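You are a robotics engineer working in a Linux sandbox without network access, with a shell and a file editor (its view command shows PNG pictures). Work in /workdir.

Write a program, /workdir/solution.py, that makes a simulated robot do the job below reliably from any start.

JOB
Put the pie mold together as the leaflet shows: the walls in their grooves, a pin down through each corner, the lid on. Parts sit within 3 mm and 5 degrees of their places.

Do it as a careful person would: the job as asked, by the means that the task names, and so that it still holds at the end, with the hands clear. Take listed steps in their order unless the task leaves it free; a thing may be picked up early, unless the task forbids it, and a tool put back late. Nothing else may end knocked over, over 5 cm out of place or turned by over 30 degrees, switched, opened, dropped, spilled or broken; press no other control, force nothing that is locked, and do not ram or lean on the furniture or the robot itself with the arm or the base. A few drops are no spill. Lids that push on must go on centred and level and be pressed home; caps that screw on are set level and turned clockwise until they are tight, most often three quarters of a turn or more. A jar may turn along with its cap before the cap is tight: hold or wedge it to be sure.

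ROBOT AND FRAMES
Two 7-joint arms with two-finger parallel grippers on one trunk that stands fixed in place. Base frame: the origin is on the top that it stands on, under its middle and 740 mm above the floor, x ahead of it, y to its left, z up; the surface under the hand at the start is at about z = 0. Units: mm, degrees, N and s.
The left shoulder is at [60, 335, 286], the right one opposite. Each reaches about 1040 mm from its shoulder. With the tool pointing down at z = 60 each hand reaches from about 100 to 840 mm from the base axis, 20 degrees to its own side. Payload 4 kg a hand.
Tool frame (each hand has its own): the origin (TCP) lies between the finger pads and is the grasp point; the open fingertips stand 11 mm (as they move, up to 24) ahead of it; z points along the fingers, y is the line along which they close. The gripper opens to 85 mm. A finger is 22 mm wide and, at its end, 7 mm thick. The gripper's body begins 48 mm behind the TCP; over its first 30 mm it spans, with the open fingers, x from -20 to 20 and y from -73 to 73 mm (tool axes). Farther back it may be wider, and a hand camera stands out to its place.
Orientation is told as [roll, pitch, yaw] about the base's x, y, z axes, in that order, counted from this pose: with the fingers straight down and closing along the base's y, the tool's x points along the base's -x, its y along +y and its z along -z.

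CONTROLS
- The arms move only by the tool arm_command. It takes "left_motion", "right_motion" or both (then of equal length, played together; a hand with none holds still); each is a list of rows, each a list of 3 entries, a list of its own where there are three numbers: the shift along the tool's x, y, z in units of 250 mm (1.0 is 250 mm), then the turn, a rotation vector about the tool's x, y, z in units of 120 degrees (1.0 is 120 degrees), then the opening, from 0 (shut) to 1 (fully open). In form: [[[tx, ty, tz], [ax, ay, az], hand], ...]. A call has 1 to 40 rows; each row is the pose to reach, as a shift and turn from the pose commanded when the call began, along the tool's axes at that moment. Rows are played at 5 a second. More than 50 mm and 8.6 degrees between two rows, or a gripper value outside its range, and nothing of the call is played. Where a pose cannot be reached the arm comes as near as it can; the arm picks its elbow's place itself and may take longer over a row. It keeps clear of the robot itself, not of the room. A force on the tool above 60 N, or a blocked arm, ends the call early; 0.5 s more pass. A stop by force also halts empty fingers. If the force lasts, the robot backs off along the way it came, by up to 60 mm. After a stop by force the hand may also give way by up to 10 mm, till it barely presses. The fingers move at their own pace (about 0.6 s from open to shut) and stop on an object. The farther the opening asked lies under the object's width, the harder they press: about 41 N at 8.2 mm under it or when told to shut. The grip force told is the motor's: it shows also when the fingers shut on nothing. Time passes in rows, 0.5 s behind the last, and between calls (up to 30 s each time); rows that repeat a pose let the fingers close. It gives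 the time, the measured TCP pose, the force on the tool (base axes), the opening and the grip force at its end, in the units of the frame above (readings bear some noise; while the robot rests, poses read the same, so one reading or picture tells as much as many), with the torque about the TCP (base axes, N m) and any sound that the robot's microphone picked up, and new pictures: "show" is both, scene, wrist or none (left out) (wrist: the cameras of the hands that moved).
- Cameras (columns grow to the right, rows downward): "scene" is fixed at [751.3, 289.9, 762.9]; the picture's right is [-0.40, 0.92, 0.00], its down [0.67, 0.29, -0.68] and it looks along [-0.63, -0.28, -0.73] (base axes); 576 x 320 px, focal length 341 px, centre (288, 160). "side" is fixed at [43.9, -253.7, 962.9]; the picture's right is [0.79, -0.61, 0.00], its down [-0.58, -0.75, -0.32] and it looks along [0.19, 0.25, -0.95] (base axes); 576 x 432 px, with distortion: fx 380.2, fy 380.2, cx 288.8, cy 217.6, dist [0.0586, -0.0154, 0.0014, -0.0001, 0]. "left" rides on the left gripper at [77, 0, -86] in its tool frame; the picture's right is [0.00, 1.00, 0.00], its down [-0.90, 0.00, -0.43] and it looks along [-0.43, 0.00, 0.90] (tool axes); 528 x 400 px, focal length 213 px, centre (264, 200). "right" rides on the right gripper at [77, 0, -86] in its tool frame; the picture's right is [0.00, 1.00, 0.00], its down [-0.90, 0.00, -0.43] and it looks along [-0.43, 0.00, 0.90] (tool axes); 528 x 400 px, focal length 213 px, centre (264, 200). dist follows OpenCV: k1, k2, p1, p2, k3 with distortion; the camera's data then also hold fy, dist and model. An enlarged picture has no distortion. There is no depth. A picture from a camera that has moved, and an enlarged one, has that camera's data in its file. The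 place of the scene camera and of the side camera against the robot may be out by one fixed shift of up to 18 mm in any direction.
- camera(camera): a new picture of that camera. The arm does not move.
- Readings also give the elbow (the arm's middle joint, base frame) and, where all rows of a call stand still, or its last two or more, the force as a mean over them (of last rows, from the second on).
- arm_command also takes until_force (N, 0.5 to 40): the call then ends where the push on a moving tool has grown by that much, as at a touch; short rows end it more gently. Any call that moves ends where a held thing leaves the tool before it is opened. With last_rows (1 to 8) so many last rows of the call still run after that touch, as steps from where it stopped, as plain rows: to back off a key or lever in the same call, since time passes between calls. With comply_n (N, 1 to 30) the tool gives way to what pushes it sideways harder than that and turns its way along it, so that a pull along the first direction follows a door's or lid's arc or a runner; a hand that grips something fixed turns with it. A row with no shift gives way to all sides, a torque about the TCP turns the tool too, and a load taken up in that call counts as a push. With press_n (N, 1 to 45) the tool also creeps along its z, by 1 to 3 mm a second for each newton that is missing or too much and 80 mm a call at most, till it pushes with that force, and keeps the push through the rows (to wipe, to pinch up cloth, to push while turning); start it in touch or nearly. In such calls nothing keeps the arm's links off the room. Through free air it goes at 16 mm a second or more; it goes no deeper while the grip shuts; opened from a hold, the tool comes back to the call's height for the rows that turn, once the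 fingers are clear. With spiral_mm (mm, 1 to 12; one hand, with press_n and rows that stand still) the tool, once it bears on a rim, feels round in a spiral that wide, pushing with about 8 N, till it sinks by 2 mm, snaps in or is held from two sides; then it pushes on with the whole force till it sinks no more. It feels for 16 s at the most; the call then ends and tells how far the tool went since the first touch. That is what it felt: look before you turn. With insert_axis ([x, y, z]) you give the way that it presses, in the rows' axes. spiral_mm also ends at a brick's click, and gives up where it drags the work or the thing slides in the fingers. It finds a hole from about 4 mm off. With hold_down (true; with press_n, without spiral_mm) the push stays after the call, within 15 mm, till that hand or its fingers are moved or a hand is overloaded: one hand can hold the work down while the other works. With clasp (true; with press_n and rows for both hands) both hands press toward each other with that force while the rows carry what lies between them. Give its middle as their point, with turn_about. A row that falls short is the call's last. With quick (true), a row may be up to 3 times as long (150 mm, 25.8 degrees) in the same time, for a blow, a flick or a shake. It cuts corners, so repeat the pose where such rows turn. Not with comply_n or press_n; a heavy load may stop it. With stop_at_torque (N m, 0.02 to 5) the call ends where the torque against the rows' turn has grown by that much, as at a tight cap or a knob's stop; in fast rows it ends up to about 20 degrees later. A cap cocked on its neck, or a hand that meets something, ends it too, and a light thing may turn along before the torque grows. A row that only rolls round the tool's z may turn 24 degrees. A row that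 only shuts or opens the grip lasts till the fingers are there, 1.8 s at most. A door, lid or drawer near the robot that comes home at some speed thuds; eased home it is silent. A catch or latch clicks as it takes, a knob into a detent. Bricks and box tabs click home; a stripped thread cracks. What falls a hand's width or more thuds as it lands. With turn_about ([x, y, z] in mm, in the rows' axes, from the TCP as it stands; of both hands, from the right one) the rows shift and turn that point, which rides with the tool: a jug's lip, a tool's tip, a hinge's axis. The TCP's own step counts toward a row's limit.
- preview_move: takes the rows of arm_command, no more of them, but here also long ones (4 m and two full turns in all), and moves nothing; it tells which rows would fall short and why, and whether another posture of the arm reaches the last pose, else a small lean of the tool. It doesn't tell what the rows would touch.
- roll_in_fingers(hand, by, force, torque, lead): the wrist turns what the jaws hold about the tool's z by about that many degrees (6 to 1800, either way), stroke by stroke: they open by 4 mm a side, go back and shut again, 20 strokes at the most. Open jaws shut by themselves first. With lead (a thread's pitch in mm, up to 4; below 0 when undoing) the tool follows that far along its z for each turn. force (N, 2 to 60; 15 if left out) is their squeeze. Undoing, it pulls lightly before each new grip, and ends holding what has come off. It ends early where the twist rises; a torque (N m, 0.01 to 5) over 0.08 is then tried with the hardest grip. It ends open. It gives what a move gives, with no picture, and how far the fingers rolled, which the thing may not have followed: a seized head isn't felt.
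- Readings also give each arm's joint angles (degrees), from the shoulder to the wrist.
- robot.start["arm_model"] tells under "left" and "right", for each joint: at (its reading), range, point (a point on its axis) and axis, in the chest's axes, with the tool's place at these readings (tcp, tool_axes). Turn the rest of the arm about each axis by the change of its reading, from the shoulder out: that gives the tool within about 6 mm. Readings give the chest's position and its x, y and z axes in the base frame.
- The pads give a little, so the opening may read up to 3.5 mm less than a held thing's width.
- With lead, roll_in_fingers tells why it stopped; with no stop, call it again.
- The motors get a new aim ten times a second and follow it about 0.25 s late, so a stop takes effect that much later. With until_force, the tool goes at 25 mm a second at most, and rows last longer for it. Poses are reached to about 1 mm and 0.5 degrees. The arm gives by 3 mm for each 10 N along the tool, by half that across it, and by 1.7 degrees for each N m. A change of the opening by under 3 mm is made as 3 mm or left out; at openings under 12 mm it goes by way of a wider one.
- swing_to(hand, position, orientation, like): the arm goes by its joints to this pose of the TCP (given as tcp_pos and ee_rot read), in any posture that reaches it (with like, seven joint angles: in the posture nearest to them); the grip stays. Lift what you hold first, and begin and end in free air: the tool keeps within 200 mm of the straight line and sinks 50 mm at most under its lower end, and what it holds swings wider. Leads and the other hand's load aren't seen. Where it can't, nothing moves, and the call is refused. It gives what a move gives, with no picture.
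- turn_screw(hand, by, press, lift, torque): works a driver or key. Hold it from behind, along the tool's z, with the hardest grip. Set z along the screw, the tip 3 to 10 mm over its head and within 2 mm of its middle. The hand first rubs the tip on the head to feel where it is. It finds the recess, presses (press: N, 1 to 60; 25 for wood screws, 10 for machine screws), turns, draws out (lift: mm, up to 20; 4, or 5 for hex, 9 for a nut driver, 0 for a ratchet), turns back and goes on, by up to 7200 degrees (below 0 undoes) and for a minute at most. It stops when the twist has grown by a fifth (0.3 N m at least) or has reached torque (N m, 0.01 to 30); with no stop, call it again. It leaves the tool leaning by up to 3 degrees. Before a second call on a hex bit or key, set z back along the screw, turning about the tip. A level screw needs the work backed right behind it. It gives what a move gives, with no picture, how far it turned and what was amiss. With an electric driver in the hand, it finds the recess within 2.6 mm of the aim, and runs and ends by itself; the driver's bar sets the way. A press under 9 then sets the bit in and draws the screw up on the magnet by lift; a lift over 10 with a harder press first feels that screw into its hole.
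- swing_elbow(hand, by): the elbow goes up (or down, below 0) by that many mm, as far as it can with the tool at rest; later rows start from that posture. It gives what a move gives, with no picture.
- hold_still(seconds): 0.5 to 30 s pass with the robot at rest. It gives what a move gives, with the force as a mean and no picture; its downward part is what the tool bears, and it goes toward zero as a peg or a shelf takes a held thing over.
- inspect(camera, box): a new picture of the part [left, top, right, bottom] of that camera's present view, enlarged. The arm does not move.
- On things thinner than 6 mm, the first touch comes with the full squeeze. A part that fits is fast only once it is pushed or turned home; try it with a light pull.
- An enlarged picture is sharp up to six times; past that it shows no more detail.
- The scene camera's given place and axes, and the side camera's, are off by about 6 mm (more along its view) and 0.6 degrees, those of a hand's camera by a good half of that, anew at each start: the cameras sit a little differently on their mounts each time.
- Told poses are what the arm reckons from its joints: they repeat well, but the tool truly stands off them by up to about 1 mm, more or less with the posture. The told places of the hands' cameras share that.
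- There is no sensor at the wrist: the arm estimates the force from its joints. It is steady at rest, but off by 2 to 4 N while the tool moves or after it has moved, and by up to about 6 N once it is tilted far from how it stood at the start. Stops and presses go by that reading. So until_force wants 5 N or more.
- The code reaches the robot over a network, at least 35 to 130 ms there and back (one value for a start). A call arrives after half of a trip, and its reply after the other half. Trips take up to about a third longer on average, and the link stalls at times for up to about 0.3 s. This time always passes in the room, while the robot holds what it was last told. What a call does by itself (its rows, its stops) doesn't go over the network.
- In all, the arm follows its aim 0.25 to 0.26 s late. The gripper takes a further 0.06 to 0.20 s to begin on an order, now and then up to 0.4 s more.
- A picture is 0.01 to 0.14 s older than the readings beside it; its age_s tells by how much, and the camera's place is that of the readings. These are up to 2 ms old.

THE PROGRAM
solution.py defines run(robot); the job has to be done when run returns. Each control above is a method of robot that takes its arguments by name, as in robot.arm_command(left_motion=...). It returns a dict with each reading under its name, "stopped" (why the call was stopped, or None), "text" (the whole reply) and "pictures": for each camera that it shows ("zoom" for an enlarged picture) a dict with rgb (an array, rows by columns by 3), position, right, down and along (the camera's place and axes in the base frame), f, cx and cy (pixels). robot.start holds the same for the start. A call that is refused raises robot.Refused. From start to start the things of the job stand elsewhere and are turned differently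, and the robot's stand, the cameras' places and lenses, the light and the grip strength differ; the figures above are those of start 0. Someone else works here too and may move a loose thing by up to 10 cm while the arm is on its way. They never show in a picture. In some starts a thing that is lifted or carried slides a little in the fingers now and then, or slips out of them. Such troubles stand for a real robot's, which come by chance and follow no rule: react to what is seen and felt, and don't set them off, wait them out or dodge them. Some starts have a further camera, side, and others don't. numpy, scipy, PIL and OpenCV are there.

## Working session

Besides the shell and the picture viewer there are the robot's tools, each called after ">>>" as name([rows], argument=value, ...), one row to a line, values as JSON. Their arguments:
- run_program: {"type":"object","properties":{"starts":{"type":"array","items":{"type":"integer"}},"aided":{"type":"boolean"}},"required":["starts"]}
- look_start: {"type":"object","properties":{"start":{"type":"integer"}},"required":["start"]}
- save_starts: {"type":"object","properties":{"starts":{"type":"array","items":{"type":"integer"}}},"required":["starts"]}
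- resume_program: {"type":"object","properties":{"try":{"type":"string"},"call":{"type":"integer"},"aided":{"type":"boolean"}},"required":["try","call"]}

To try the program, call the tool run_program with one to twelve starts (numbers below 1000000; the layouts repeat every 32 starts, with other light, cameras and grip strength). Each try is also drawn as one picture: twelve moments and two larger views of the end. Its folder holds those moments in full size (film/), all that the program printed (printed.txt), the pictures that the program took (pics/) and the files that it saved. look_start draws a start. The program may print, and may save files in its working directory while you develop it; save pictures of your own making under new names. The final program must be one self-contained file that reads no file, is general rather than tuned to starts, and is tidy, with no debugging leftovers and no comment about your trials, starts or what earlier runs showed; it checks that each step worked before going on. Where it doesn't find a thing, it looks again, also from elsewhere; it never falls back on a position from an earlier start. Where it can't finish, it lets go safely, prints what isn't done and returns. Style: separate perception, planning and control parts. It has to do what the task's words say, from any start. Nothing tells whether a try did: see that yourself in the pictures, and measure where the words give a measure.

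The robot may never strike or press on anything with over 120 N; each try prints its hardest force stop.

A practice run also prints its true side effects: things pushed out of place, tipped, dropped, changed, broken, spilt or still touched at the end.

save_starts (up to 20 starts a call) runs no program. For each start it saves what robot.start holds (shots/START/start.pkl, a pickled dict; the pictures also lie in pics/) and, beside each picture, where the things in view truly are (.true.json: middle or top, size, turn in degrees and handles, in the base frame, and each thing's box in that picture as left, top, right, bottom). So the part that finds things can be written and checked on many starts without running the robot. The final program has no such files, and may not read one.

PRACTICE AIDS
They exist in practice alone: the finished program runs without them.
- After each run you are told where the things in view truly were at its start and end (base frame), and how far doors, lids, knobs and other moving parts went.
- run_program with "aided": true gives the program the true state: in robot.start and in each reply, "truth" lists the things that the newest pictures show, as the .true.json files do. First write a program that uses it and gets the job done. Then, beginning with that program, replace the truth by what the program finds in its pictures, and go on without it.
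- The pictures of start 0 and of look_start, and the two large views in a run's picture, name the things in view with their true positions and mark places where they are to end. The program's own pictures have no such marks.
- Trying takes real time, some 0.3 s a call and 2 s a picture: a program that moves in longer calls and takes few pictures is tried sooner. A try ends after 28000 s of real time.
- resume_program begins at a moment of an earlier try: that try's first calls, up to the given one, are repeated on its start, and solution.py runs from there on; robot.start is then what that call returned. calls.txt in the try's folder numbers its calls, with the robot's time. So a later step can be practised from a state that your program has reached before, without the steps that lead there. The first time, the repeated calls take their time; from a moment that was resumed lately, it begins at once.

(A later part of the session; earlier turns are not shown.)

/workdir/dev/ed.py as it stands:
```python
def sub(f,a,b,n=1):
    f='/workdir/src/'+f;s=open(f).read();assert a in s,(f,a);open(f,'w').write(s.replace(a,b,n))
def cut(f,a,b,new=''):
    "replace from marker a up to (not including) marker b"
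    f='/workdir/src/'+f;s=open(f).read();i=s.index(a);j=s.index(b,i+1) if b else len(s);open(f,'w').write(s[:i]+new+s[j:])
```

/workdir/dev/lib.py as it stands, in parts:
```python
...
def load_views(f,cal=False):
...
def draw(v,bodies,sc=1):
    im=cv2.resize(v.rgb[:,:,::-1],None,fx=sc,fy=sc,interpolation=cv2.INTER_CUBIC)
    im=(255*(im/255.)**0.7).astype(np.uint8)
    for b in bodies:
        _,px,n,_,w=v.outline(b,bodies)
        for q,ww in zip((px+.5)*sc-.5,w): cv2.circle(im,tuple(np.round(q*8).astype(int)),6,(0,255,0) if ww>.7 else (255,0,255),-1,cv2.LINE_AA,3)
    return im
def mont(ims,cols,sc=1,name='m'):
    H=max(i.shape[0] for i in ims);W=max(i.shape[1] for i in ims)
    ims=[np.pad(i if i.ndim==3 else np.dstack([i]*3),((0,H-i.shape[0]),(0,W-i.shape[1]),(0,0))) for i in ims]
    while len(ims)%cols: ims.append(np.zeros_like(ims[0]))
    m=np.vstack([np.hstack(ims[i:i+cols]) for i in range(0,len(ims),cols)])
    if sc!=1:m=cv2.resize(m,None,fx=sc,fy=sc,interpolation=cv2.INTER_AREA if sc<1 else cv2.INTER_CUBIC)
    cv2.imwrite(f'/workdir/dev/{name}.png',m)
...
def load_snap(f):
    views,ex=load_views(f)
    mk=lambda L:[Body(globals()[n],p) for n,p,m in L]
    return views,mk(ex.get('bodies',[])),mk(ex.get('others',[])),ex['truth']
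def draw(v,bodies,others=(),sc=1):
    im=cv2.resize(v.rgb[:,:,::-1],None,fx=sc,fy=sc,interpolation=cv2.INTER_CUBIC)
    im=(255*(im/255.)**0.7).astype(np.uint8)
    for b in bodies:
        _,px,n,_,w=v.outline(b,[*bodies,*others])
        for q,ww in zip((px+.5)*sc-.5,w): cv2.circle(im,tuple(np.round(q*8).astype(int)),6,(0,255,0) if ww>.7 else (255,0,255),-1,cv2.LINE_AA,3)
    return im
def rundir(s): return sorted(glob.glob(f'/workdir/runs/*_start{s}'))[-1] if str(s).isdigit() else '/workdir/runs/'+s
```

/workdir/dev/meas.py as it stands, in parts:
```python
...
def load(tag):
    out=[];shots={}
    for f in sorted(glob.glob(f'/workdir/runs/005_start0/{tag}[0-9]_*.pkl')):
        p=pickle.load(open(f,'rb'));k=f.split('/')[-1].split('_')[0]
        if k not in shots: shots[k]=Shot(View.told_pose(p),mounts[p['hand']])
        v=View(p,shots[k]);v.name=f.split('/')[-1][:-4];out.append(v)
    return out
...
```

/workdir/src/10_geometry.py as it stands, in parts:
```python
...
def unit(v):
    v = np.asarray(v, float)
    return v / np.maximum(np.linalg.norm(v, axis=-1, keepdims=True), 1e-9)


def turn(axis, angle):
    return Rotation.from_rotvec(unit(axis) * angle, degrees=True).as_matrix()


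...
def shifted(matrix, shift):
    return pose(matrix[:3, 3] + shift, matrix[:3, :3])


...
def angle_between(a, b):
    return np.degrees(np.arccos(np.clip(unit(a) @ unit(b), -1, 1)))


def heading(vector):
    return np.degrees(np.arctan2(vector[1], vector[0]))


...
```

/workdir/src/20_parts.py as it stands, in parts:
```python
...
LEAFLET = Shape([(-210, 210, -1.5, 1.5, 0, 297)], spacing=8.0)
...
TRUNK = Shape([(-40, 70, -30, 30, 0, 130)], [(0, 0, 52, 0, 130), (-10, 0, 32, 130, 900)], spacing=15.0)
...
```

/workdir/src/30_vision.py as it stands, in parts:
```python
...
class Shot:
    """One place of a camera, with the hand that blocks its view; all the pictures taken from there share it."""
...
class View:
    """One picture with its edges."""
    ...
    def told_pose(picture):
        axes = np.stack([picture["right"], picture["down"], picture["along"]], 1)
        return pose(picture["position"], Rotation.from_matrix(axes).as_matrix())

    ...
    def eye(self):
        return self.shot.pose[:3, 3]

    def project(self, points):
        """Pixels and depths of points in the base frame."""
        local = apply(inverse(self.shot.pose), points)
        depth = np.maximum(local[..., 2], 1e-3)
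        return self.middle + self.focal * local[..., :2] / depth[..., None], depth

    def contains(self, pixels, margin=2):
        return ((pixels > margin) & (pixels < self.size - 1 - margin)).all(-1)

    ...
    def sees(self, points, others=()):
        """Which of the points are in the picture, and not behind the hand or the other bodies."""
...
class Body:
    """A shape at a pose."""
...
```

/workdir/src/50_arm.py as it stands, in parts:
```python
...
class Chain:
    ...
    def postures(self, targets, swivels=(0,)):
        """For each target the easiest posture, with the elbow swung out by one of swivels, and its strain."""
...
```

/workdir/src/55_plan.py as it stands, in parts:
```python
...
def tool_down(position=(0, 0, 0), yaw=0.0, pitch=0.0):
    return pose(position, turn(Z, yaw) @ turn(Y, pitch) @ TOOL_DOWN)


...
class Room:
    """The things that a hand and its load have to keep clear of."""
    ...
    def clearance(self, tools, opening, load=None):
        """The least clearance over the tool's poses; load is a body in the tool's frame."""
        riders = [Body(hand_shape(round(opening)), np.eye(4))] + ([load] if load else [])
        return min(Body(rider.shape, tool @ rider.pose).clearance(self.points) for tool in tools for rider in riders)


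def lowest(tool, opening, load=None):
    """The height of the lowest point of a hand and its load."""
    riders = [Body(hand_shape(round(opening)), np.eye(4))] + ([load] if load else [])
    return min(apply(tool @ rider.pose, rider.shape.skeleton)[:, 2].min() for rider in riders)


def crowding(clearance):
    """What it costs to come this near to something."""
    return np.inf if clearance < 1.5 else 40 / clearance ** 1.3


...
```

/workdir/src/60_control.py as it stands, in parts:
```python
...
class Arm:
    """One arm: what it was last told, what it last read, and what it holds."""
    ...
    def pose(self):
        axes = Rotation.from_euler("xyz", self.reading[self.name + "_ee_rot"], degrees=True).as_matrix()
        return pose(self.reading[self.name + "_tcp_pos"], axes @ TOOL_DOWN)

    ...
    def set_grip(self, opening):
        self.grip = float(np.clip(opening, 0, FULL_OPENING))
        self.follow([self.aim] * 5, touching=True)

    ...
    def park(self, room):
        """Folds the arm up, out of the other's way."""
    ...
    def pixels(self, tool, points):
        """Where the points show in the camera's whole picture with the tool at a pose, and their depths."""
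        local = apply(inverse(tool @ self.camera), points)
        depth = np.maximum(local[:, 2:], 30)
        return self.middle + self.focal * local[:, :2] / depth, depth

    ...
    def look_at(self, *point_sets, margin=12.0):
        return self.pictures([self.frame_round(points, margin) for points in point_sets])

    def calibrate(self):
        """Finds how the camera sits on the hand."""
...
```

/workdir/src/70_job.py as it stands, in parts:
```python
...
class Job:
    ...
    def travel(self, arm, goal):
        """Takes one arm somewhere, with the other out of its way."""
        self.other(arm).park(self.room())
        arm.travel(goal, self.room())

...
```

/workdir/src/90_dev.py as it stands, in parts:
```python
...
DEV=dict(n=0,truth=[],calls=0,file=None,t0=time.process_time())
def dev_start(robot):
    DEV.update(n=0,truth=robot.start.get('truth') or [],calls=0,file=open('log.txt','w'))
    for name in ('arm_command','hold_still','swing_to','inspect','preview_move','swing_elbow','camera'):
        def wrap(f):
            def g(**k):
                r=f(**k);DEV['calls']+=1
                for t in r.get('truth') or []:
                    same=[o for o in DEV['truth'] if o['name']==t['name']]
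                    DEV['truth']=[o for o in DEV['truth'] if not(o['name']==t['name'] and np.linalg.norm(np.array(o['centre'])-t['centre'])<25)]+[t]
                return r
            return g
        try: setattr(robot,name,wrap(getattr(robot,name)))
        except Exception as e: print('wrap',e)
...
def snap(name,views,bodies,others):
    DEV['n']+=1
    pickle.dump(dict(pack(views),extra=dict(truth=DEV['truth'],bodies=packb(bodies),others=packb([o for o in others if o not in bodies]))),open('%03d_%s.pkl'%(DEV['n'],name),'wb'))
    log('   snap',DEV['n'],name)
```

View /workdir/dev/m.png

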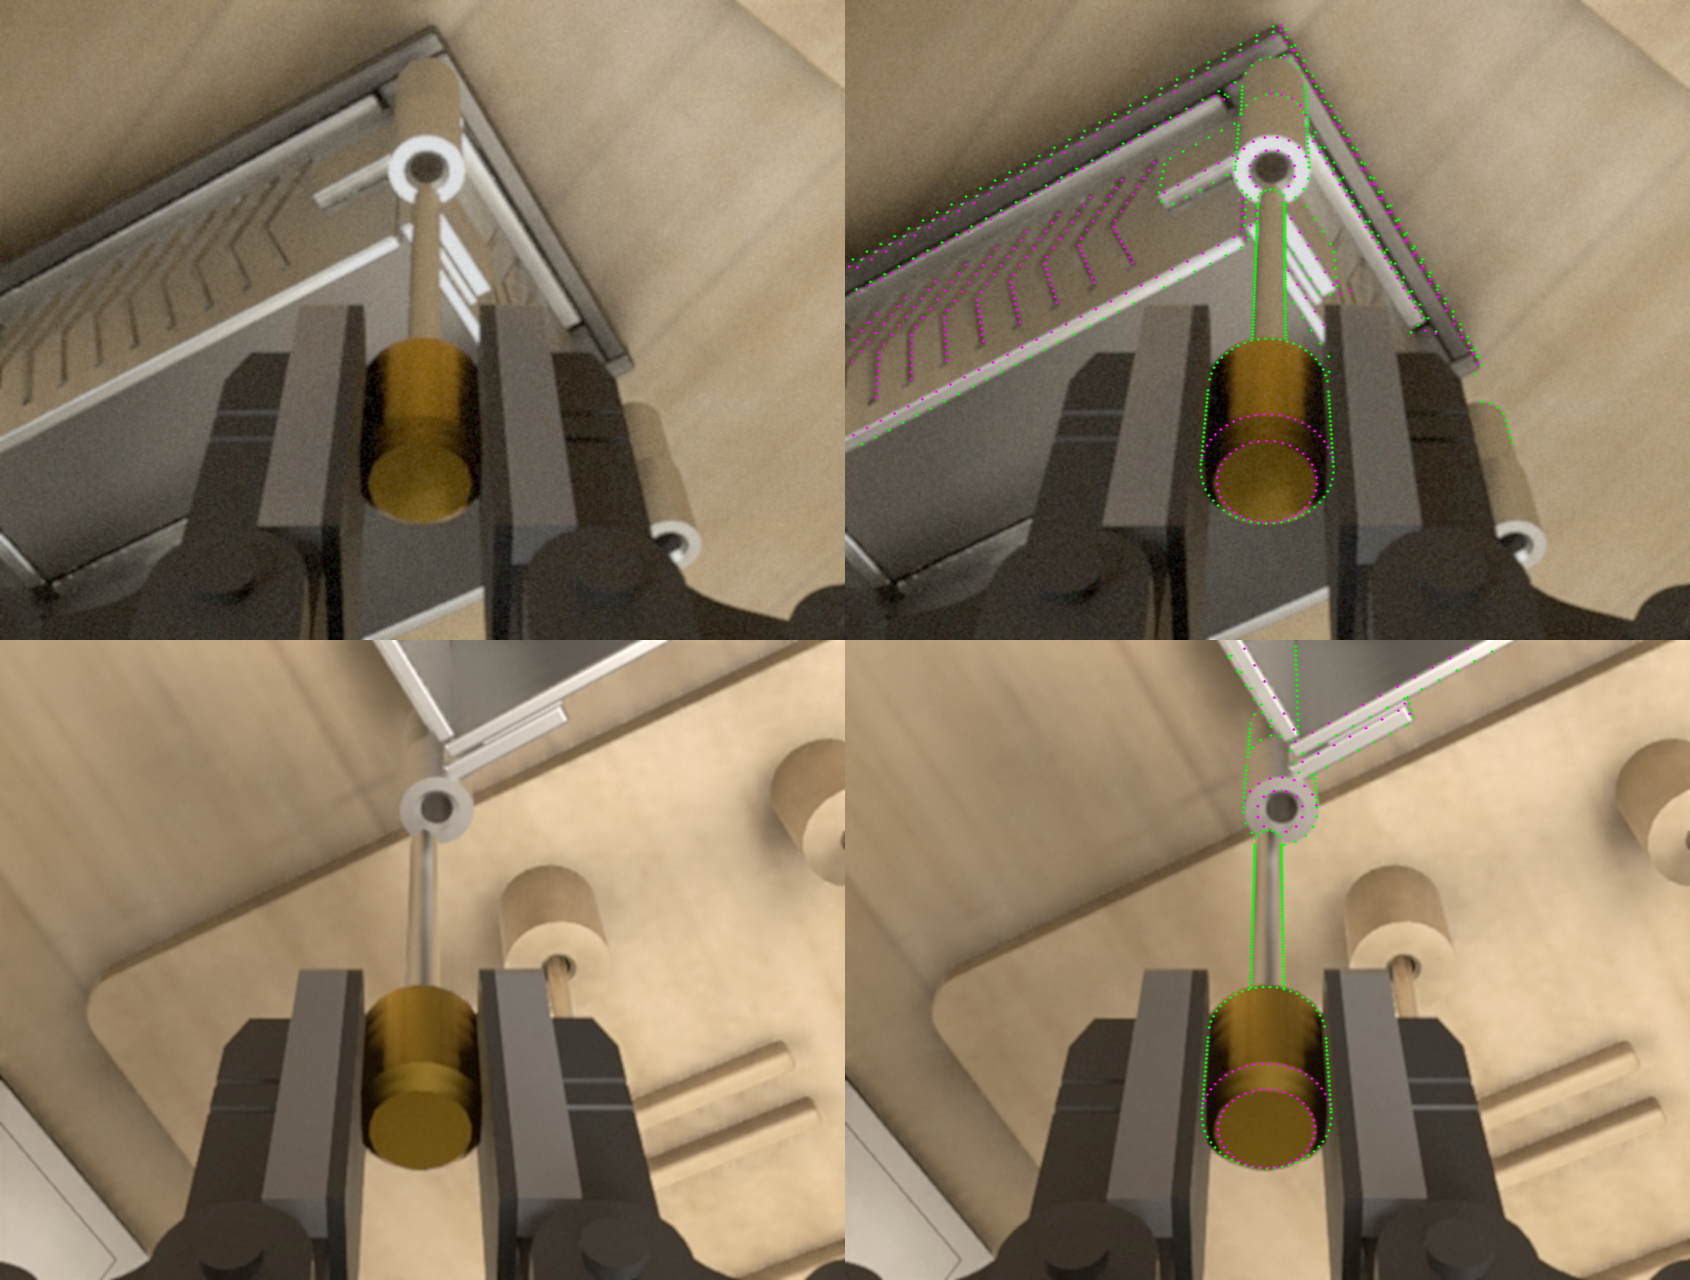

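```bash
cd /workdir && cat > /tmp/s.py <<'EOF'
exec(open('/workdir/dev/lib.py').read())
ims=[]
for d in sorted(glob.glob('shots/*'),key=lambda d:int(d.split('/')[1])):
    s=pickle.load(open(d+'/start.pkl','rb'));p=s['pictures']['scene']
    T=[]
    for f in glob.glob(d+'/**/*.true.json',recursive=True):
        j=json.load(open(f));T+=[(('scene' in f),t) for t in (j if isinstance(j,list) else j.get('things',[]))]
    b=[t for sc,t in T if t['name']=='pie mold base']
    c=np.array(b[0]['centre']) if b else np.array([250,90,4.])
    v=View(p,Shot(View.told_pose(p)));px,dep=v.project(c+[0,0,60]);r=v.eye-c
    print(d,np.round(v.eye),'f',round(p['f']),p['rgb'].shape[:2],'px',px.round(),'dist %.0f az %.0f el %.0f'%(dep,heading(r),90-angle_between(r,Z)),'px/mm6 %.1f'%(6*p['f']/dep),any(sc for sc,t in T if t['name']=='pie mold base'),'dist' in p,'side' in s['pictures'])
    im=p['rgb'][:,:,::-1].copy();cv2.circle(im,tuple(px.astype(int)),4,(0,0,255),-1);ims.append(im)
mont(ims[:32],4,0.8)
EOF
python /tmp/s.py
```

```text
shots/0 [751. 290. 763.] f 341 (320, 576) px [295. 194.] dist 874 az 22 el 55 px/mm6 2.3 True False True
shots/1 [387. 826. 646.] f 345 (320, 576) px [314. 170.] dist 921 az 74 el 42 px/mm6 2.2 True False True
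shots/2 [-169. -400.  871.] f 339 (320, 576) px [262. 140.] dist 1038 az -132 el 53 px/mm6 2.0 True False True
shots/3 [-124. -401.  915.] f 336 (320, 576) px [261. 138.] dist 1047 az -129 el 56 px/mm6 1.9 True False True
shots/4 [-208. -409.  799.] f 341 (320, 576) px [270. 139.] dist 1005 az -134 el 49 px/mm6 2.0 True False True
shots/5 [-212. -407.  781.] f 345 (320, 576) px [252. 155.] dist 978 az -128 el 49 px/mm6 2.1 True False True
shots/6 [-197. -482.  764.] f 380 (320, 576) px [261. 155.] dist 1004 az -130 el 46 px/mm6 2.3 True False True
shots/7 [346. 857. 625.] f 320 (320, 576) px [297. 152.] dist 964 az 82 el 38 px/mm6 2.0 True False True
shots/8 [ -26. -466.  871.] f 331 (320, 576) px [264. 141.] dist 1008 az -118 el 55 px/mm6 2.0 True False True
shots/9 [-131. -403.  884.] f 319 (320, 576) px [260. 137.] dist 1015 az -127 el 55 px/mm6 1.9 True False True
shots/10 [-145. -326.  855.] f 366 (320, 576) px [277. 150.] dist 973 az -134 el 56 px/mm6 2.3 True False True
shots/11 [642. 710. 708.] f 323 (320, 576) px [290. 156.] dist 987 az 58 el 43 px/mm6 2.0 True False True
shots/12 [-166. -491.  733.] f 430 (320, 576) px [290. 171.] dist 981 az -125 el 45 px/mm6 2.6 True False True
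shots/13 [-236. -378.  904.] f 341 (320, 576) px [250. 141.] dist 1030 az -137 el 56 px/mm6 2.0 True False True
shots/14 [-190. -415.  667.] f 398 (320, 576) px [267. 176.] dist 891 az -125 el 45 px/mm6 2.7 True False True
shots/15 [224. 820. 640.] f 368 (320, 576) px [278. 186.] dist 891 az 89 el 43 px/mm6 2.5 True False True
shots/16 [-195. -365.  823.] f 337 (320, 576) px [262. 148.] dist 972 az -134 el 53 px/mm6 2.1 True False True
shots/17 [ -90. -337.  917.] f 359 (320, 576) px [298. 147.] dist 1007 az -132 el 60 px/mm6 2.1 True False True
shots/18 [1162.  164.  729.] f 319 (320, 576) px [279. 161.] dist 957 az 9 el 46 px/mm6 2.0 True False True
shots/19 [ -67. -646. 1175.] f 440 (320, 576) px [284. 155.] dist 1333 az -116 el 58 px/mm6 2.0 True False True
shots/20 [852. -41. 700.] f 434 (320, 576) px [328. 204.] dist 877 az -13 el 48 px/mm6 3.0 True False True
shots/21 [247. 810. 626.] f 394 (320, 576) px [292. 185.] dist 924 az 86 el 40 px/mm6 2.6 True False True
shots/22 [ 385. -641.  650.] f 356 (320, 576) px [311. 155.] dist 934 az -81 el 42 px/mm6 2.3 True False True
shots/23 [-100. -319.  886.] f 399 (320, 576) px [259. 169.] dist 965 az -130 el 60 px/mm6 2.5 True False True
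shots/24 [ 478. 1036.  820.] f 440 (320, 576) px [309. 174.] dist 1282 az 78 el 38 px/mm6 2.1 True False True
shots/25 [-119. -417.  780.] f 407 (320, 576) px [257. 168.] dist 951 az -126 el 51 px/mm6 2.6 True False True
shots/26 [ -94. -395.  884.] f 290 (320, 576) px [269. 145.] dist 1019 az -119 el 55 px/mm6 1.7 True False True
shots/27 [-266. -396.  787.] f 373 (320, 576) px [276. 154.] dist 1015 az -138 el 48 px/mm6 2.2 True False True
shots/28 [ 830. -487.  766.] f 379 (320, 576) px [312. 156.] dist 1030 az -42 el 45 px/mm6 2.2 True False True
shots/29 [-273. -451.  658.] f 440 (320, 576) px [278. 177.] dist 958 az -136 el 41 px/mm6 2.8 True False True
shots/30 [-170. -448.  769.] f 375 (320, 576) px [262. 170.] dist 980 az -121 el 48 px/mm6 2.3 True False True
shots/31 [ 599. -515.  661.] f 373 (320, 576) px [315. 155.] dist 913 az -58 el 43 px/mm6 2.5 True False True
```

View /workdir/dev/m.png

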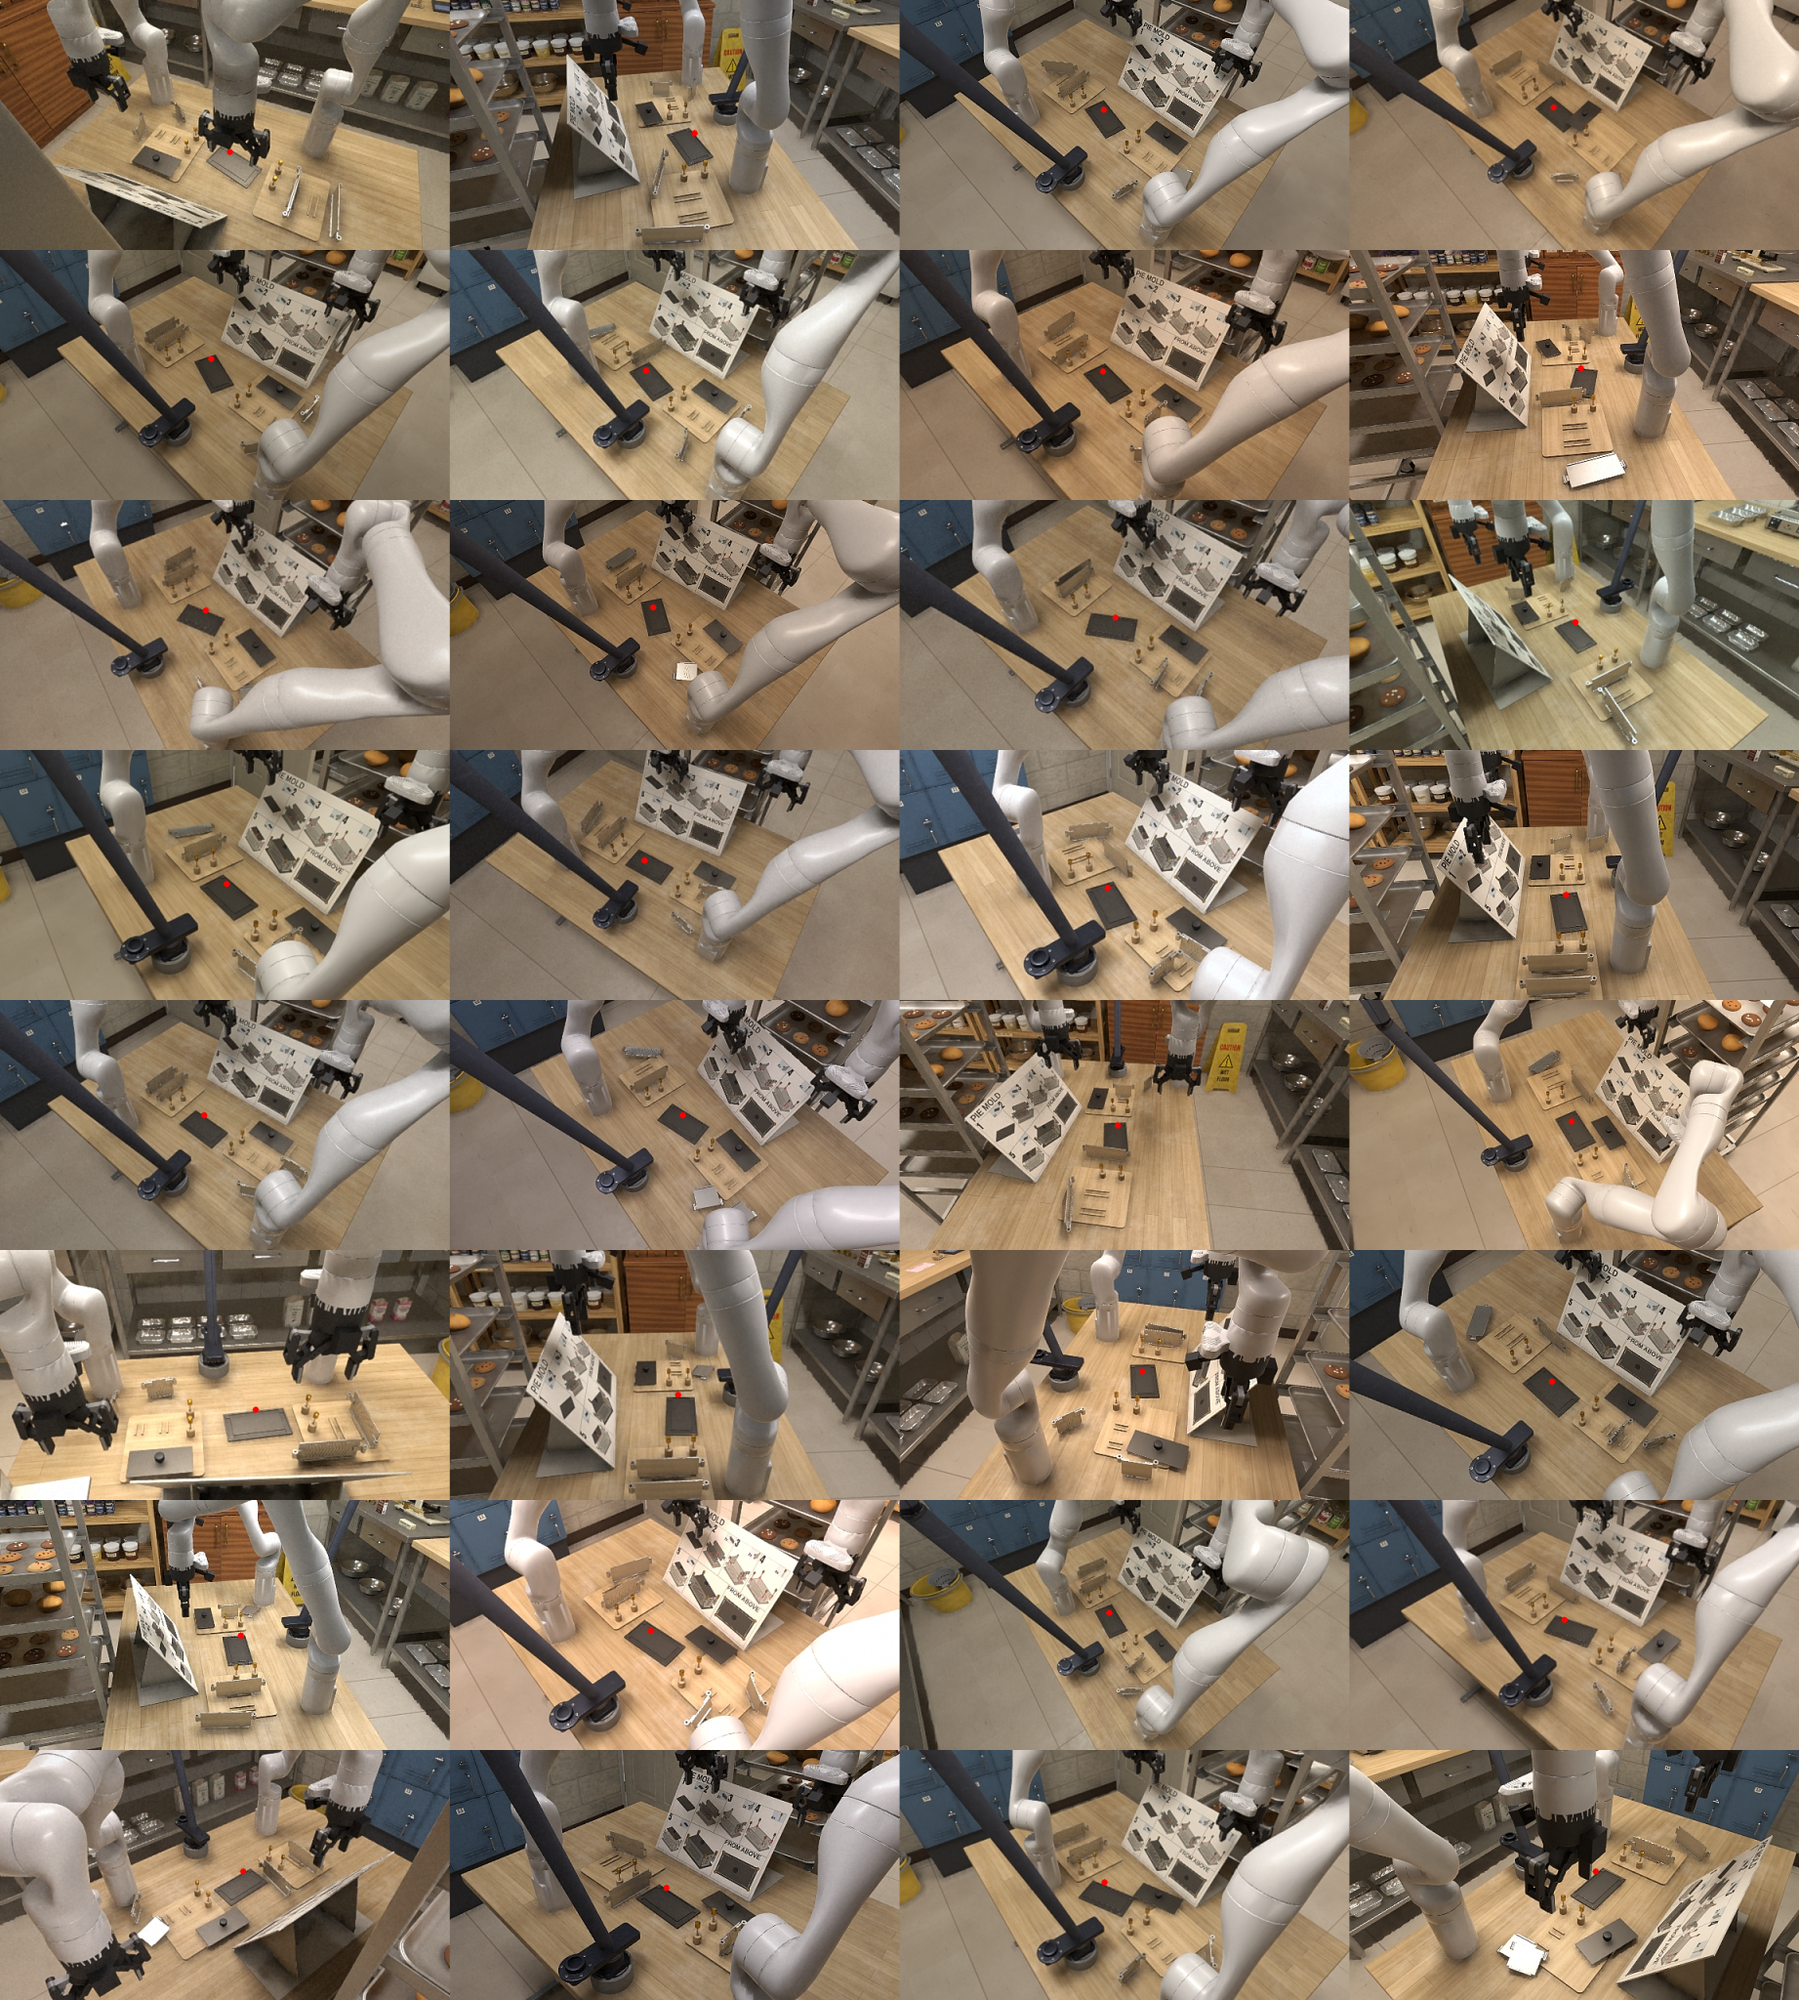

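```bash
cd /workdir && dev/L 2 | awk '/fit pin/{p=1} p' | grep -E "load|left|SETB|misfit pin|fit pin|feel True|refresh" | grep -v "misfit [ls]" | head -70 | cut -c1-140
```

```text
382 fit pin 0.69 [275.9 -78.3 41.6] yaw=0.3 lean=1.4 <[-0.1 0.7 -0.4] 0 t2> right 4.2
390 refresh pin 0.61 [276.9 -78.5 41.5] yaw=-0.1 lean=1.6 <[0.9 0.5 -0.5] 0 t2>
406 load pin 0.67 [290.8 1.2 138.6] yaw=14.3 lean=1.0 <[-0.2 0.2 -1.4] 0 t2> [-0.1 0.3 0.5 -0.3 -0.4 -0.]
414 load pin 0.61 [290.2 0.2 115.6] yaw=14.8 lean=0.7 <[-0.8 0.2 -0.4] 0 t1> [-0.4 0.2 0.6 -0.3 -0.4 0.]
421 left -0.4
433 misfit pin 0.67 [291.6 0.8 53.7] yaw=14.8 lean=1.2 <[1.6 -0.2 -0.3] 0 t0> [0.8 -0.9 0.7]
433 fit pin 0.77 [290.1 240.5 41.4] yaw=-0.3 lean=3.6 <[-0.9 -0.5 -0.6] 0 t2> right 4.6
441 refresh pin 0.67 [291.2 241.6 40.7] yaw=0.0 lean=1.8 <[0.2 0.6 -1.3] 0 t2>
457 load pin 0.66 [335. 162.3 138.9] yaw=-15.2 lean=2.5 <[-1. 0.3 -1.1] 0 t2> [-1.2 -0.2 0.9 0.2 -2. 0.]
465 load pin 0.63 [336.8 164.2 115.6] yaw=-15.6 lean=1.0 <[-1.2 0.2 -1.4] 0 t1> [-1.4 -0.1 1. 0.2 -2.3 0.]
470 left -1.3
484 misfit pin 0.68 [290.6 1.7 53.] yaw=14.5 lean=2.4 <[0.6 0.7 -1.] 0 t1> [1.2 -0.7 0.7]
484 misfit pin 0.66 [335.4 163.6 53.9] yaw=-15.5 lean=1.5 <[1.4 0.6 -0.1] 0 t0> [0.7 -0.2 0.7]
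484 fit pin 0.79 [225.6 240.4 41.4] yaw=-0.4 lean=3.1 <[-0.4 0.4 -0.6] 0 t2> right 4.7
492 refresh pin 0.67 [226.3 241.4 41.9] yaw=0.1 lean=2.8 <[0.3 1.4 -0.1] 0 t2>
508 load pin 0.64 [250.8 187.2 138.9] yaw=-15.4 lean=0.7 <[-0.2 1.2 -1.1] 0 t1> [-0.5 -0. 0.9 -0.2 -0. 0.]
516 load pin 0.65 [249.7 186.7 117.7] yaw=-15.1 lean=1.4 <[-1.3 1.7 -1.3] 0 t1> [-1. 0. 1.5 -0.2 -0.6 0.]
522 feel True [1. 0.5 49.2] [1.6 -0.2 -0.2]
525 feel True [-0.6 -0.6 49.1] [0.6 0.2 -0.5]
528 feel True [0.7 0. 47.1] [2.4 -0.6 -2.7]
528 left 43.6
535 load pin 0.65 [251.1 186.1 140.7] yaw=-15.2 lean=0.5 <[-0.9 1.1 -2.3] 0 t2> [-1.4 -0. 2. -0.1 0.1 0.]
543 load pin 0.65 [250.5 188.2 118.5] yaw=-15.2 lean=0.8 <[-1.5 1.2 -2.5] 0 t1> [-1.7 0. 2.3 -0.1 -0.4 -0.]
549 feel True [0.9 1.4 47.3] [-0.7 0.2 -0.6]
552 feel True [-0.3 -0.3 47.3] [1.8 -0.8 -1.8]
555 feel True [1. 0.6 47.2] [1.6 0. -0.3]
555 left 43.7
562 load pin 0.66 [251.6 188.9 139.6] yaw=-15.1 lean=1.5 <[-1.4 1.9 -3.4] 0 t3> [-1.9 -0. 2.6 -0.1 0.3 0.]
570 load pin 0.70 [251.4 190.9 118.8] yaw=-15.1 lean=1.0 <[-1.6 1.9 -3.2] 0 t1> [-2.2 0. 2.9 -0.1 0.1 -0.]
576 feel True [1. 1. 45.7] [0.6 -1.8 -0.3]
579 feel True [1. 0.4 45.7] [0.7 0.4 -0.7]
582 feel True [0.5 -0.3 45.7] [1.9 -0.6 -1.4]
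582 left 42.2
584 SETBACK a corner pin does not go in
643 misfit pin 0.74 [290.6 0.8 54.8] yaw=14.7 lean=0.9 <[0.6 -0.2 0.8] 0 t0> [0.3 -0.9 0.7]
643 misfit pin 0.69 [334.6 164.1 55.1] yaw=-15.3 lean=1.7 <[0.6 -0.9 1.1] 0 t3> [1.3 -0.3 0.7]
651 load pin 0.73 [248.9 191. 138.8] yaw=164.6 lean=0.5 <[-0.1 -0. -0.2] 0 t2> [0.3 -0. 4.5 0.1 -0.2 0.]
659 load pin 0.75 [245.8 189.7 115.8] yaw=165.0 lean=0.5 <[0.8 -0.3 -0.2] 0 t1> [0.1 -0. 4.9 0.1 0.1 -0.]
665 feel True [-0.7 0.5 52.7] [1.5 0.4 0.5]
667 left -1.0
680 misfit pin 0.68 [290.9 1. 55.3] yaw=15.0 lean=1.8 <[0.9 -0. 1.3] 0 t0> [0.3 -0.4 0.7]
680 misfit pin 0.66 [335.4 164.3 54.9] yaw=-15.0 lean=1.1 <[2.4 -0.7 0.9] 0 t1> [1.1 -0.3 0.7]
680 misfit pin 0.67 [249.1 186.7 54.7] yaw=165.0 lean=0.6 <[1.1 -1.3 0.7] 0 t1> [0.3 -1.1 0.7]
680 fit pin 0.78 [212.3 -80.7 43.] yaw=-0.2 lean=2.7 <[1.3 -1.7 1.] 0 t2> right 4.4
688 refresh pin 0.63 [211.3 -78.6 40.6] yaw=0.1 lean=2.0 <[0.3 0.4 -1.4] 0 t2>
704 load pin 0.68 [204.9 22.2 140.7] yaw=15.0 lean=1.4 <[-1.1 -0.8 -2.3] 0 t1> [-1.7 0. 1.3 -0.6 -1.1 0.]
712 load pin 0.68 [204.9 25.4 119.3] yaw=15.0 lean=0.8 <[-1.1 -1.6 -2.7] 0 t2> [-2.4 -0. 2.1 -0.4 -1.7 0.]
720 feel True [-0.2 0.2 26.9] [0.9 1. -1.7]
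723 feel True [0.2 0.8 26.9] [1.9 0.4 -0.7]
726 feel True [-0.5 -0.8 26.] [0.9 0.9 -0.6]
726 left 22.5
733 load pin 0.66 [205.7 24.8 142.1] yaw=14.7 lean=0.7 <[-1.3 -1.2 -3.9] 0 t1> [-3. -0.1 2.5 -0. -1.2 -0.]
741 load pin 0.65 [204. 23.4 118.1] yaw=14.2 lean=0.2 <[-2. -1.6 -3.9] 0 t1> [-3.3 -0.1 2.9 0.1 -1.7 0.]
747 feel True [0.2 -0. 47.5] [0. 2.8 0.5]
750 feel True [-0.3 0.8 47.5] [-0.4 2.8 -0.8]
753 feel True [-0.2 -0.2 47.2] [0.3 1.1 -0.9]
753 left 43.7
760 load pin 0.72 [204.1 19.6 140.4] yaw=14.5 lean=1.3 <[-1.9 -2.4 -4.6] 0 t2> [-3.7 -0. 3.4 0.2 -1. 0.]
768 load pin 0.68 [203.8 20.2 117.9] yaw=14.6 lean=0.9 <[-2.2 -2.8 -5.1] 0 t1> [-4.1 -0. 3.7 0.2 -1.3 0.]
774 feel True [0. -0.1 47.1] [0.2 1.3 0.4]
777 feel True [-0.8 -0.2 47.1] [2.5 2.6 -1.4]
780 feel True [-0.8 1.5 46.9] [0.3 -0.3 -0.9]
780 left 43.4
782 SETBACK a corner pin does not go in
842 misfit pin 0.74 [290.7 -0.8 53.8] yaw=14.6 lean=1.8 <[0.7 -0.8 -0.2] 0 t2> [1.3 -1.3 0.7]
842 misfit pin 0.75 [335.5 163.6 54.9] yaw=-15.4 lean=0.7 <[1.5 -0.4 0.9] 0 t1> [0.7 -0.4 0.7]
842 misfit pin 0.68 [250.4 186.4 55.] yaw=164.6 lean=0.1 <[2.4 -1.6 1.] 0 t1> [0.4 -0.9 0.7]
850 load pin 0.70 [206.8 20.1 141.6] yaw=164.4 lean=0.5 <[2.8 0.1 -4.4] 0 t0> [-3.7 -0.1 3. -0.1 -2.2 -0.]
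858 load pin 0.73 [201.7 23.3 117.9] yaw=164.5 lean=0.9 <[1.7 0.3 -2.1] 0 t0> [-2.3 -0. 2.9 -0.2 -2.6 -0.]
865 left -1.9
```

```bash
cd /workdir && cat > /tmp/s.py <<'EOF'
exec(open('/workdir/dev/lib.py').read())
ims=[]
for s,c in ((12,(414,168,5)),(4,(309,-15,16))):
  f=sorted(glob.glob(f'{rundir(s)}/*_survey.pkl'))[-1]
  views,ex=load_views(f);c=np.array(c,float)
  vs=[v for v in views if v.sees(c[None])[0] and v.contains(v.project(c)[0],30)]
  vs.sort(key=lambda v:-v.focal/v.project(c)[1])
  for v in vs[:2]:
    p=v.project(c)[0].astype(int);x0,y0=max(p[0]-45,0),max(p[1]-45,0)
    ims.append(cv2.resize(v.rgb[y0:y0+90,x0:x0+90,::-1],None,fx=5,fy=5,interpolation=cv2.INTER_CUBIC))
mont(ims,4)
EOF
python /tmp/s.py; tail -3 runs/016_start12/calls.txt
```

```text
756 1044.1 s hold_still
757 1044.2 s inspect
758 1056.1 s arm_command
```

```bash
cd /workdir && cat > dev/x_pin.py <<'EOF'
def run(robot):
    dev_start(robot)
    arms=[Arm(robot,'right'),Arm(robot,'left')]
    room=Room([Body(TRUNK,np.eye(4)),Body(LEAFLET,pose((455,80,3),turn(Z,-89)@turn(X,-30)))])
    r,l=arms
    for a in arms: print(a.name,a.pose[:3,3],a.joints,a.opening)
    r.park(room)
    l.set_grip(85); l.parked=l.pose[2,3]>500
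    l.travel(tool_down((330,200,300),150),room)
    l.calibrate()
    out=[]
    for name,c,yaws,tilt,dist in (('pin',np.array([414,168,5.]),(0,),0,175),('hole',np.array([296.6,13.5,70.]),(90,),0,150),('hole',np.array([296.6,13.5,70.]),(90,),25,150)):
        for yaw in yaws:
            best=None
            for y in range(0,360,15):
                t=tool_down(yaw=y,pitch=-12 if tilt==0 else 0)
                off=(t@l.camera)[:3,3]
                d=unit(off*[1,1,0])*np.sin(np.radians(tilt))+Z*np.cos(np.radians(tilt))
                t=shifted(t,c+dist*d-off)
                s=l.chain.postures([t])[1][0]+crowding(room.clearance([t],85)-5)+(0 if lowest(t,85)>(20 if name=='pin' else 85) else 99)
                if best is None or s<best[0]: best=(s,t)
            print(name,best[0],best[1][:3,3])
            if best[0]>50: continue
            l.travel(best[1],room)
            v=l.look_at(c[None],margin=42 if name=='pin' else 20)
            if name=='pin': v+=l.look_at(c[None]+[0,0,0],margin=20)
            snap(name,v,[],[])
EOF
python dev/build.py dev/x_pin.py; cat dev/build.py
```

```text
2000 lines
import sys,glob
final=len(sys.argv)>1 and sys.argv[1]=='final'
files=[f for f in sorted(glob.glob('/workdir/src/*.py')) if not(final and 'dev' in f)]+([] if final else sys.argv[1:])
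parts=[open(f).read().strip('\n') for f in files]
text='\n\n\n'.join(parts)+'\n'
if final: text=''.join(l for l in text.splitlines(True) if not l.rstrip().endswith('# DEV'))
open('/workdir/solution.py','w').write(text)
compile(text,'solution.py','exec');print(len(text.splitlines()),'lines')
```

>>> resume_program(try="016_start12", call=758, aided=true)

```text
start 12: the program crashed; ended at 1056 s after 0 calls; force stops 0; side effects: none; picture: runs/017_start12/film.png
truly, at the start (base frame, mm): pie mold base middle [248.0, 96.0, 4.0], turned -87.0 degrees; long mold wall middle [295.0, 304.0, 41.0], turned 0.0 degrees; short mold wall middle [245.0, -156.0, 41.0], turned 0.0 degrees; long mold wall middle [340.0, 466.0, 8.0], turned -19.0 degrees; short mold wall middle [130.0, -155.0, 33.0], turned -79.0 degrees; corner pin middle [226.0, 240.0, 42.0], turned -90.0 degrees; corner pin middle [291.0, 241.0, 42.0], turned -90.0 degrees; corner pin middle [211.0, -79.0, 42.0], turned -90.0 degrees; corner pin middle [276.0, -79.0, 42.0], turned -90.0 degrees; pie mold lid middle [357.0, -155.0, 24.0], turned -90.0 degrees; leaflet middle [528.0, 80.0, 133.0], turned -89.0 degrees; mold parts board middle [295.0, -150.0, 17.0], turned -90.0 degrees; mold parts board middle [295.0, 310.0, 17.0], turned -90.0 degrees; sweet bun middle [872.0, -17.0, 284.0]; chip cookie middle [857.0, -50.0, 119.0], turned -83.0 degrees; sweet bun middle [857.0, 109.0, 286.0]
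truly, at the end (base frame, mm): pie mold base middle [248.0, 96.0, 4.0], turned -87.0 degrees; long mold wall middle [207.0, 93.0, 37.0], turned -87.0 degrees; short mold wall middle [252.0, 15.0, 37.0], turned 3.0 degrees; long mold wall middle [289.0, 98.0, 37.0], turned 93.0 degrees; short mold wall middle [241.0, 200.0, 23.0], turned -180.0 degrees; corner pin middle [226.0, 240.0, 42.0], turned -90.0 degrees; corner pin middle [291.0, 240.0, 42.0], turned -90.0 degrees; corner pin middle [211.0, -79.0, 42.0], turned -90.0 degrees; corner pin middle [414.0, 168.0, 5.0], turned 164.0 degrees; pie mold lid middle [357.0, -155.0, 24.0], turned -90.0 degrees; mold parts board middle [295.0, -150.0, 17.0], turned -90.0 degrees; leaflet middle [528.0, 80.0, 133.0], turned -89.0 degrees; mold parts board middle [295.0, 309.0, 17.0], turned -90.0 degrees
Traceback (most recent call last):
  File "solution.py", line 1976, in run
    arms=[Arm(robot,'right'),Arm(robot,'left')]
          ~~~^^^^^^^^^^^^^^^
  File "solution.py", line 1354, in __init__
    picture = robot.start["pictures"][name]
              ~~~~~~~~~~~~~~~~~~~~~~~^^^^^^
KeyError: 'right'
```

```bash
cd /workdir && python - <<'EOF'
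exec(open('/workdir/dev/ed.py').read())
sub('90_dev.py',"def dev_start(robot):\n","""def dev_start(robot):
    for side in ('left','right'):
        if side not in robot.start['pictures']: robot.start['pictures'][side]=robot.camera(camera=side)['pictures'][side]
""")
EOF
python dev/build.py dev/x_pin.py
```

```text
2002 lines
```

>>> resume_program(try="016_start12", call=758)

```text
start 12: the program ran to its end; ended at 1083 s after 25 calls; force stops 0; side effects: none; picture: runs/018_start12/film.png
truly, at the start (base frame, mm): pie mold base middle [248.0, 96.0, 4.0], turned -87.0 degrees; long mold wall middle [295.0, 304.0, 41.0], turned 0.0 degrees; short mold wall middle [245.0, -156.0, 41.0], turned 0.0 degrees; long mold wall middle [340.0, 466.0, 8.0], turned -19.0 degrees; short mold wall middle [130.0, -155.0, 33.0], turned -79.0 degrees; corner pin middle [226.0, 240.0, 42.0], turned -90.0 degrees; corner pin middle [291.0, 241.0, 42.0], turned -90.0 degrees; corner pin middle [211.0, -79.0, 42.0], turned -90.0 degrees; corner pin middle [276.0, -79.0, 42.0], turned -90.0 degrees; pie mold lid middle [357.0, -155.0, 24.0], turned -90.0 degrees; leaflet middle [528.0, 80.0, 133.0], turned -89.0 degrees; mold parts board middle [295.0, -150.0, 17.0], turned -90.0 degrees; mold parts board middle [295.0, 310.0, 17.0], turned -90.0 degrees; sweet bun middle [872.0, -17.0, 284.0]; chip cookie middle [857.0, -50.0, 119.0], turned -83.0 degrees; sweet bun middle [857.0, 109.0, 286.0]
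truly, at the end (base frame, mm): pie mold base middle [248.0, 96.0, 4.0], turned -87.0 degrees; long mold wall middle [207.0, 93.0, 37.0], turned -87.0 degrees; short mold wall middle [252.0, 15.0, 37.0], turned 3.0 degrees; long mold wall middle [289.0, 98.0, 37.0], turned 93.0 degrees; short mold wall middle [241.0, 200.0, 23.0], turned -180.0 degrees; corner pin middle [226.0, 240.0, 42.0], turned -90.0 degrees; corner pin middle [291.0, 240.0, 42.0], turned -90.0 degrees; corner pin middle [211.0, -79.0, 42.0], turned -90.0 degrees; corner pin middle [414.0, 168.0, 5.0], turned 164.0 degrees; pie mold lid middle [357.0, -155.0, 24.0], turned -90.0 degrees; mold parts board middle [295.0, -150.0, 17.0], turned -90.0 degrees; leaflet middle [528.0, 80.0, 133.0], turned -89.0 degrees; mold parts board middle [295.0, 309.0, 17.0], turned -90.0 degrees
right [263.1  14.8 223. ] [ 59.8  23.7  13.5  95.  -17.1  72.9 -40.2] 85.1
left [426.6 328.8 697.6] [  9.   -0.2   8.9  38.2   0.1 108.1  83.2] 85.1
pin 0.6350340646563588 [329.26 216.98 109.3 ]
hole 0.7322760058188548 [247.71  98.29 149.3 ]
hole 0.7215418964141899 [309.08  25.97 116.44]
```

```bash
cd /workdir && cat > /tmp/s.py <<'EOF'
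exec(open('/workdir/dev/lib.py').read())
ims=[]
for f in sorted(glob.glob(rundir(12)+'/*.pkl')):
    views,*_=load_snap(f)
    for v in views[:1]: ims.append(draw(v,[],sc=1.3));print(v.focal,v.eye)
mont(ims,3)
EOF
python /tmp/s.py
```

```text
843.8 [414.13 168.26 180.74]
1167.5 [296.52  13.71 219.87]
1171.9 [252.47 -31.15 206.35]
```

View /workdir/dev/m.png

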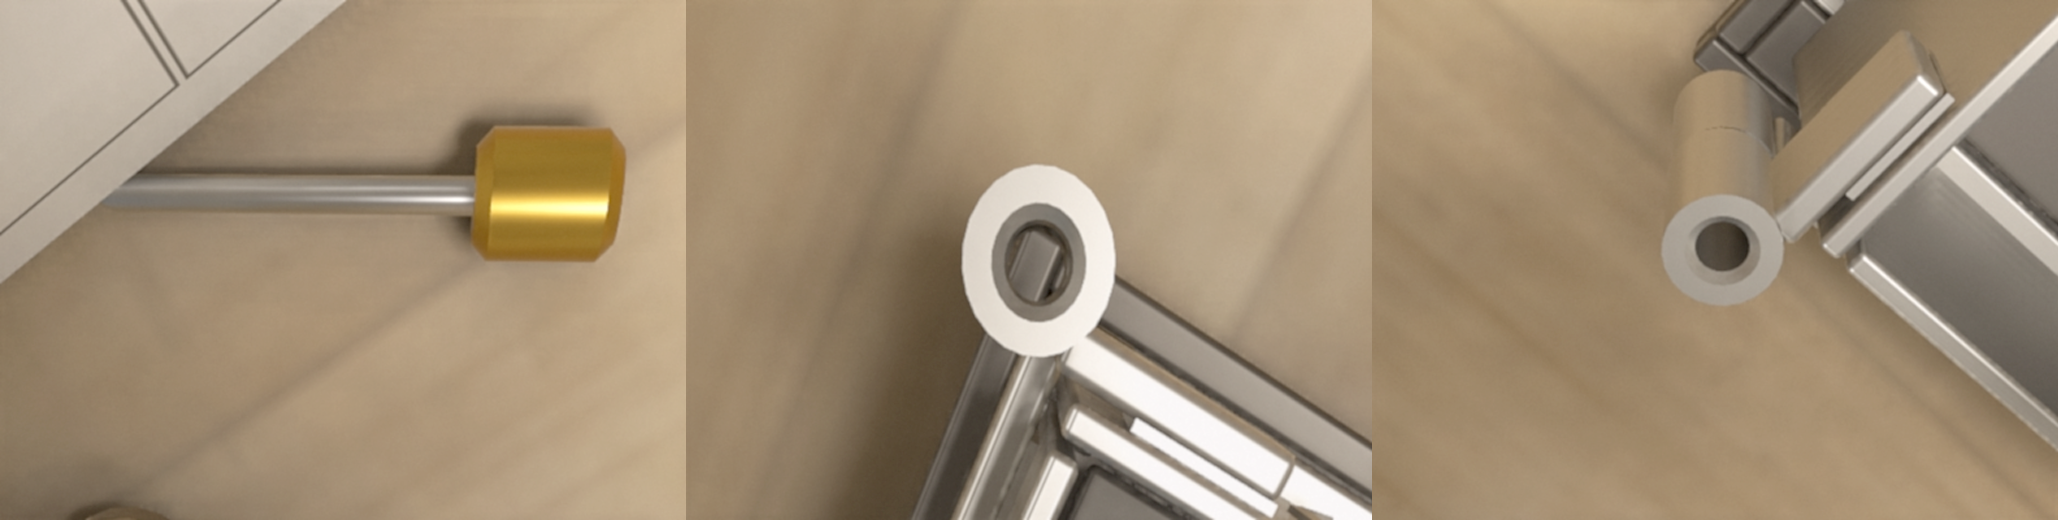

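```bash
cd /workdir && python - <<'EOF'
s=open('dev/x_pin.py').read()
i=s.index('    out=[]')
s=s[:i]+'''    c=np.array([420,166,4.])
    for off in ((-95,0,150),(-70,-70,150),(-70,70,150),(-130,0,120)):
        best=None
        for y in range(0,360,15):
          for p in (-30,-15,0,15,30):
            t=tool_down(yaw=y,pitch=p)
            t=shifted(t,c+off-(t@l.camera)[:3,3])
            px=l.pixels(t,c[None])[0][0]
            s=l.chain.postures([t])[1][0]+np.linalg.norm(px-[264,150])/40
            if best is None or s<best[0]:
                s+=crowding(room.clearance([t],85)-5)+(0 if lowest(t,85)>85 else 99)
                if best is None or s<best[0]: best=(s,t)
        print(best[0],best[1][:3,3])
        if best[0]>50: continue
        l.travel(best[1],room)
        snap('pin',l.look_at(c[None],margin=42),[],[])
'''
open('dev/x_pin.py','w').write(s)
EOF
python dev/build.py dev/x_pin.py
```

```text
2001 lines
```

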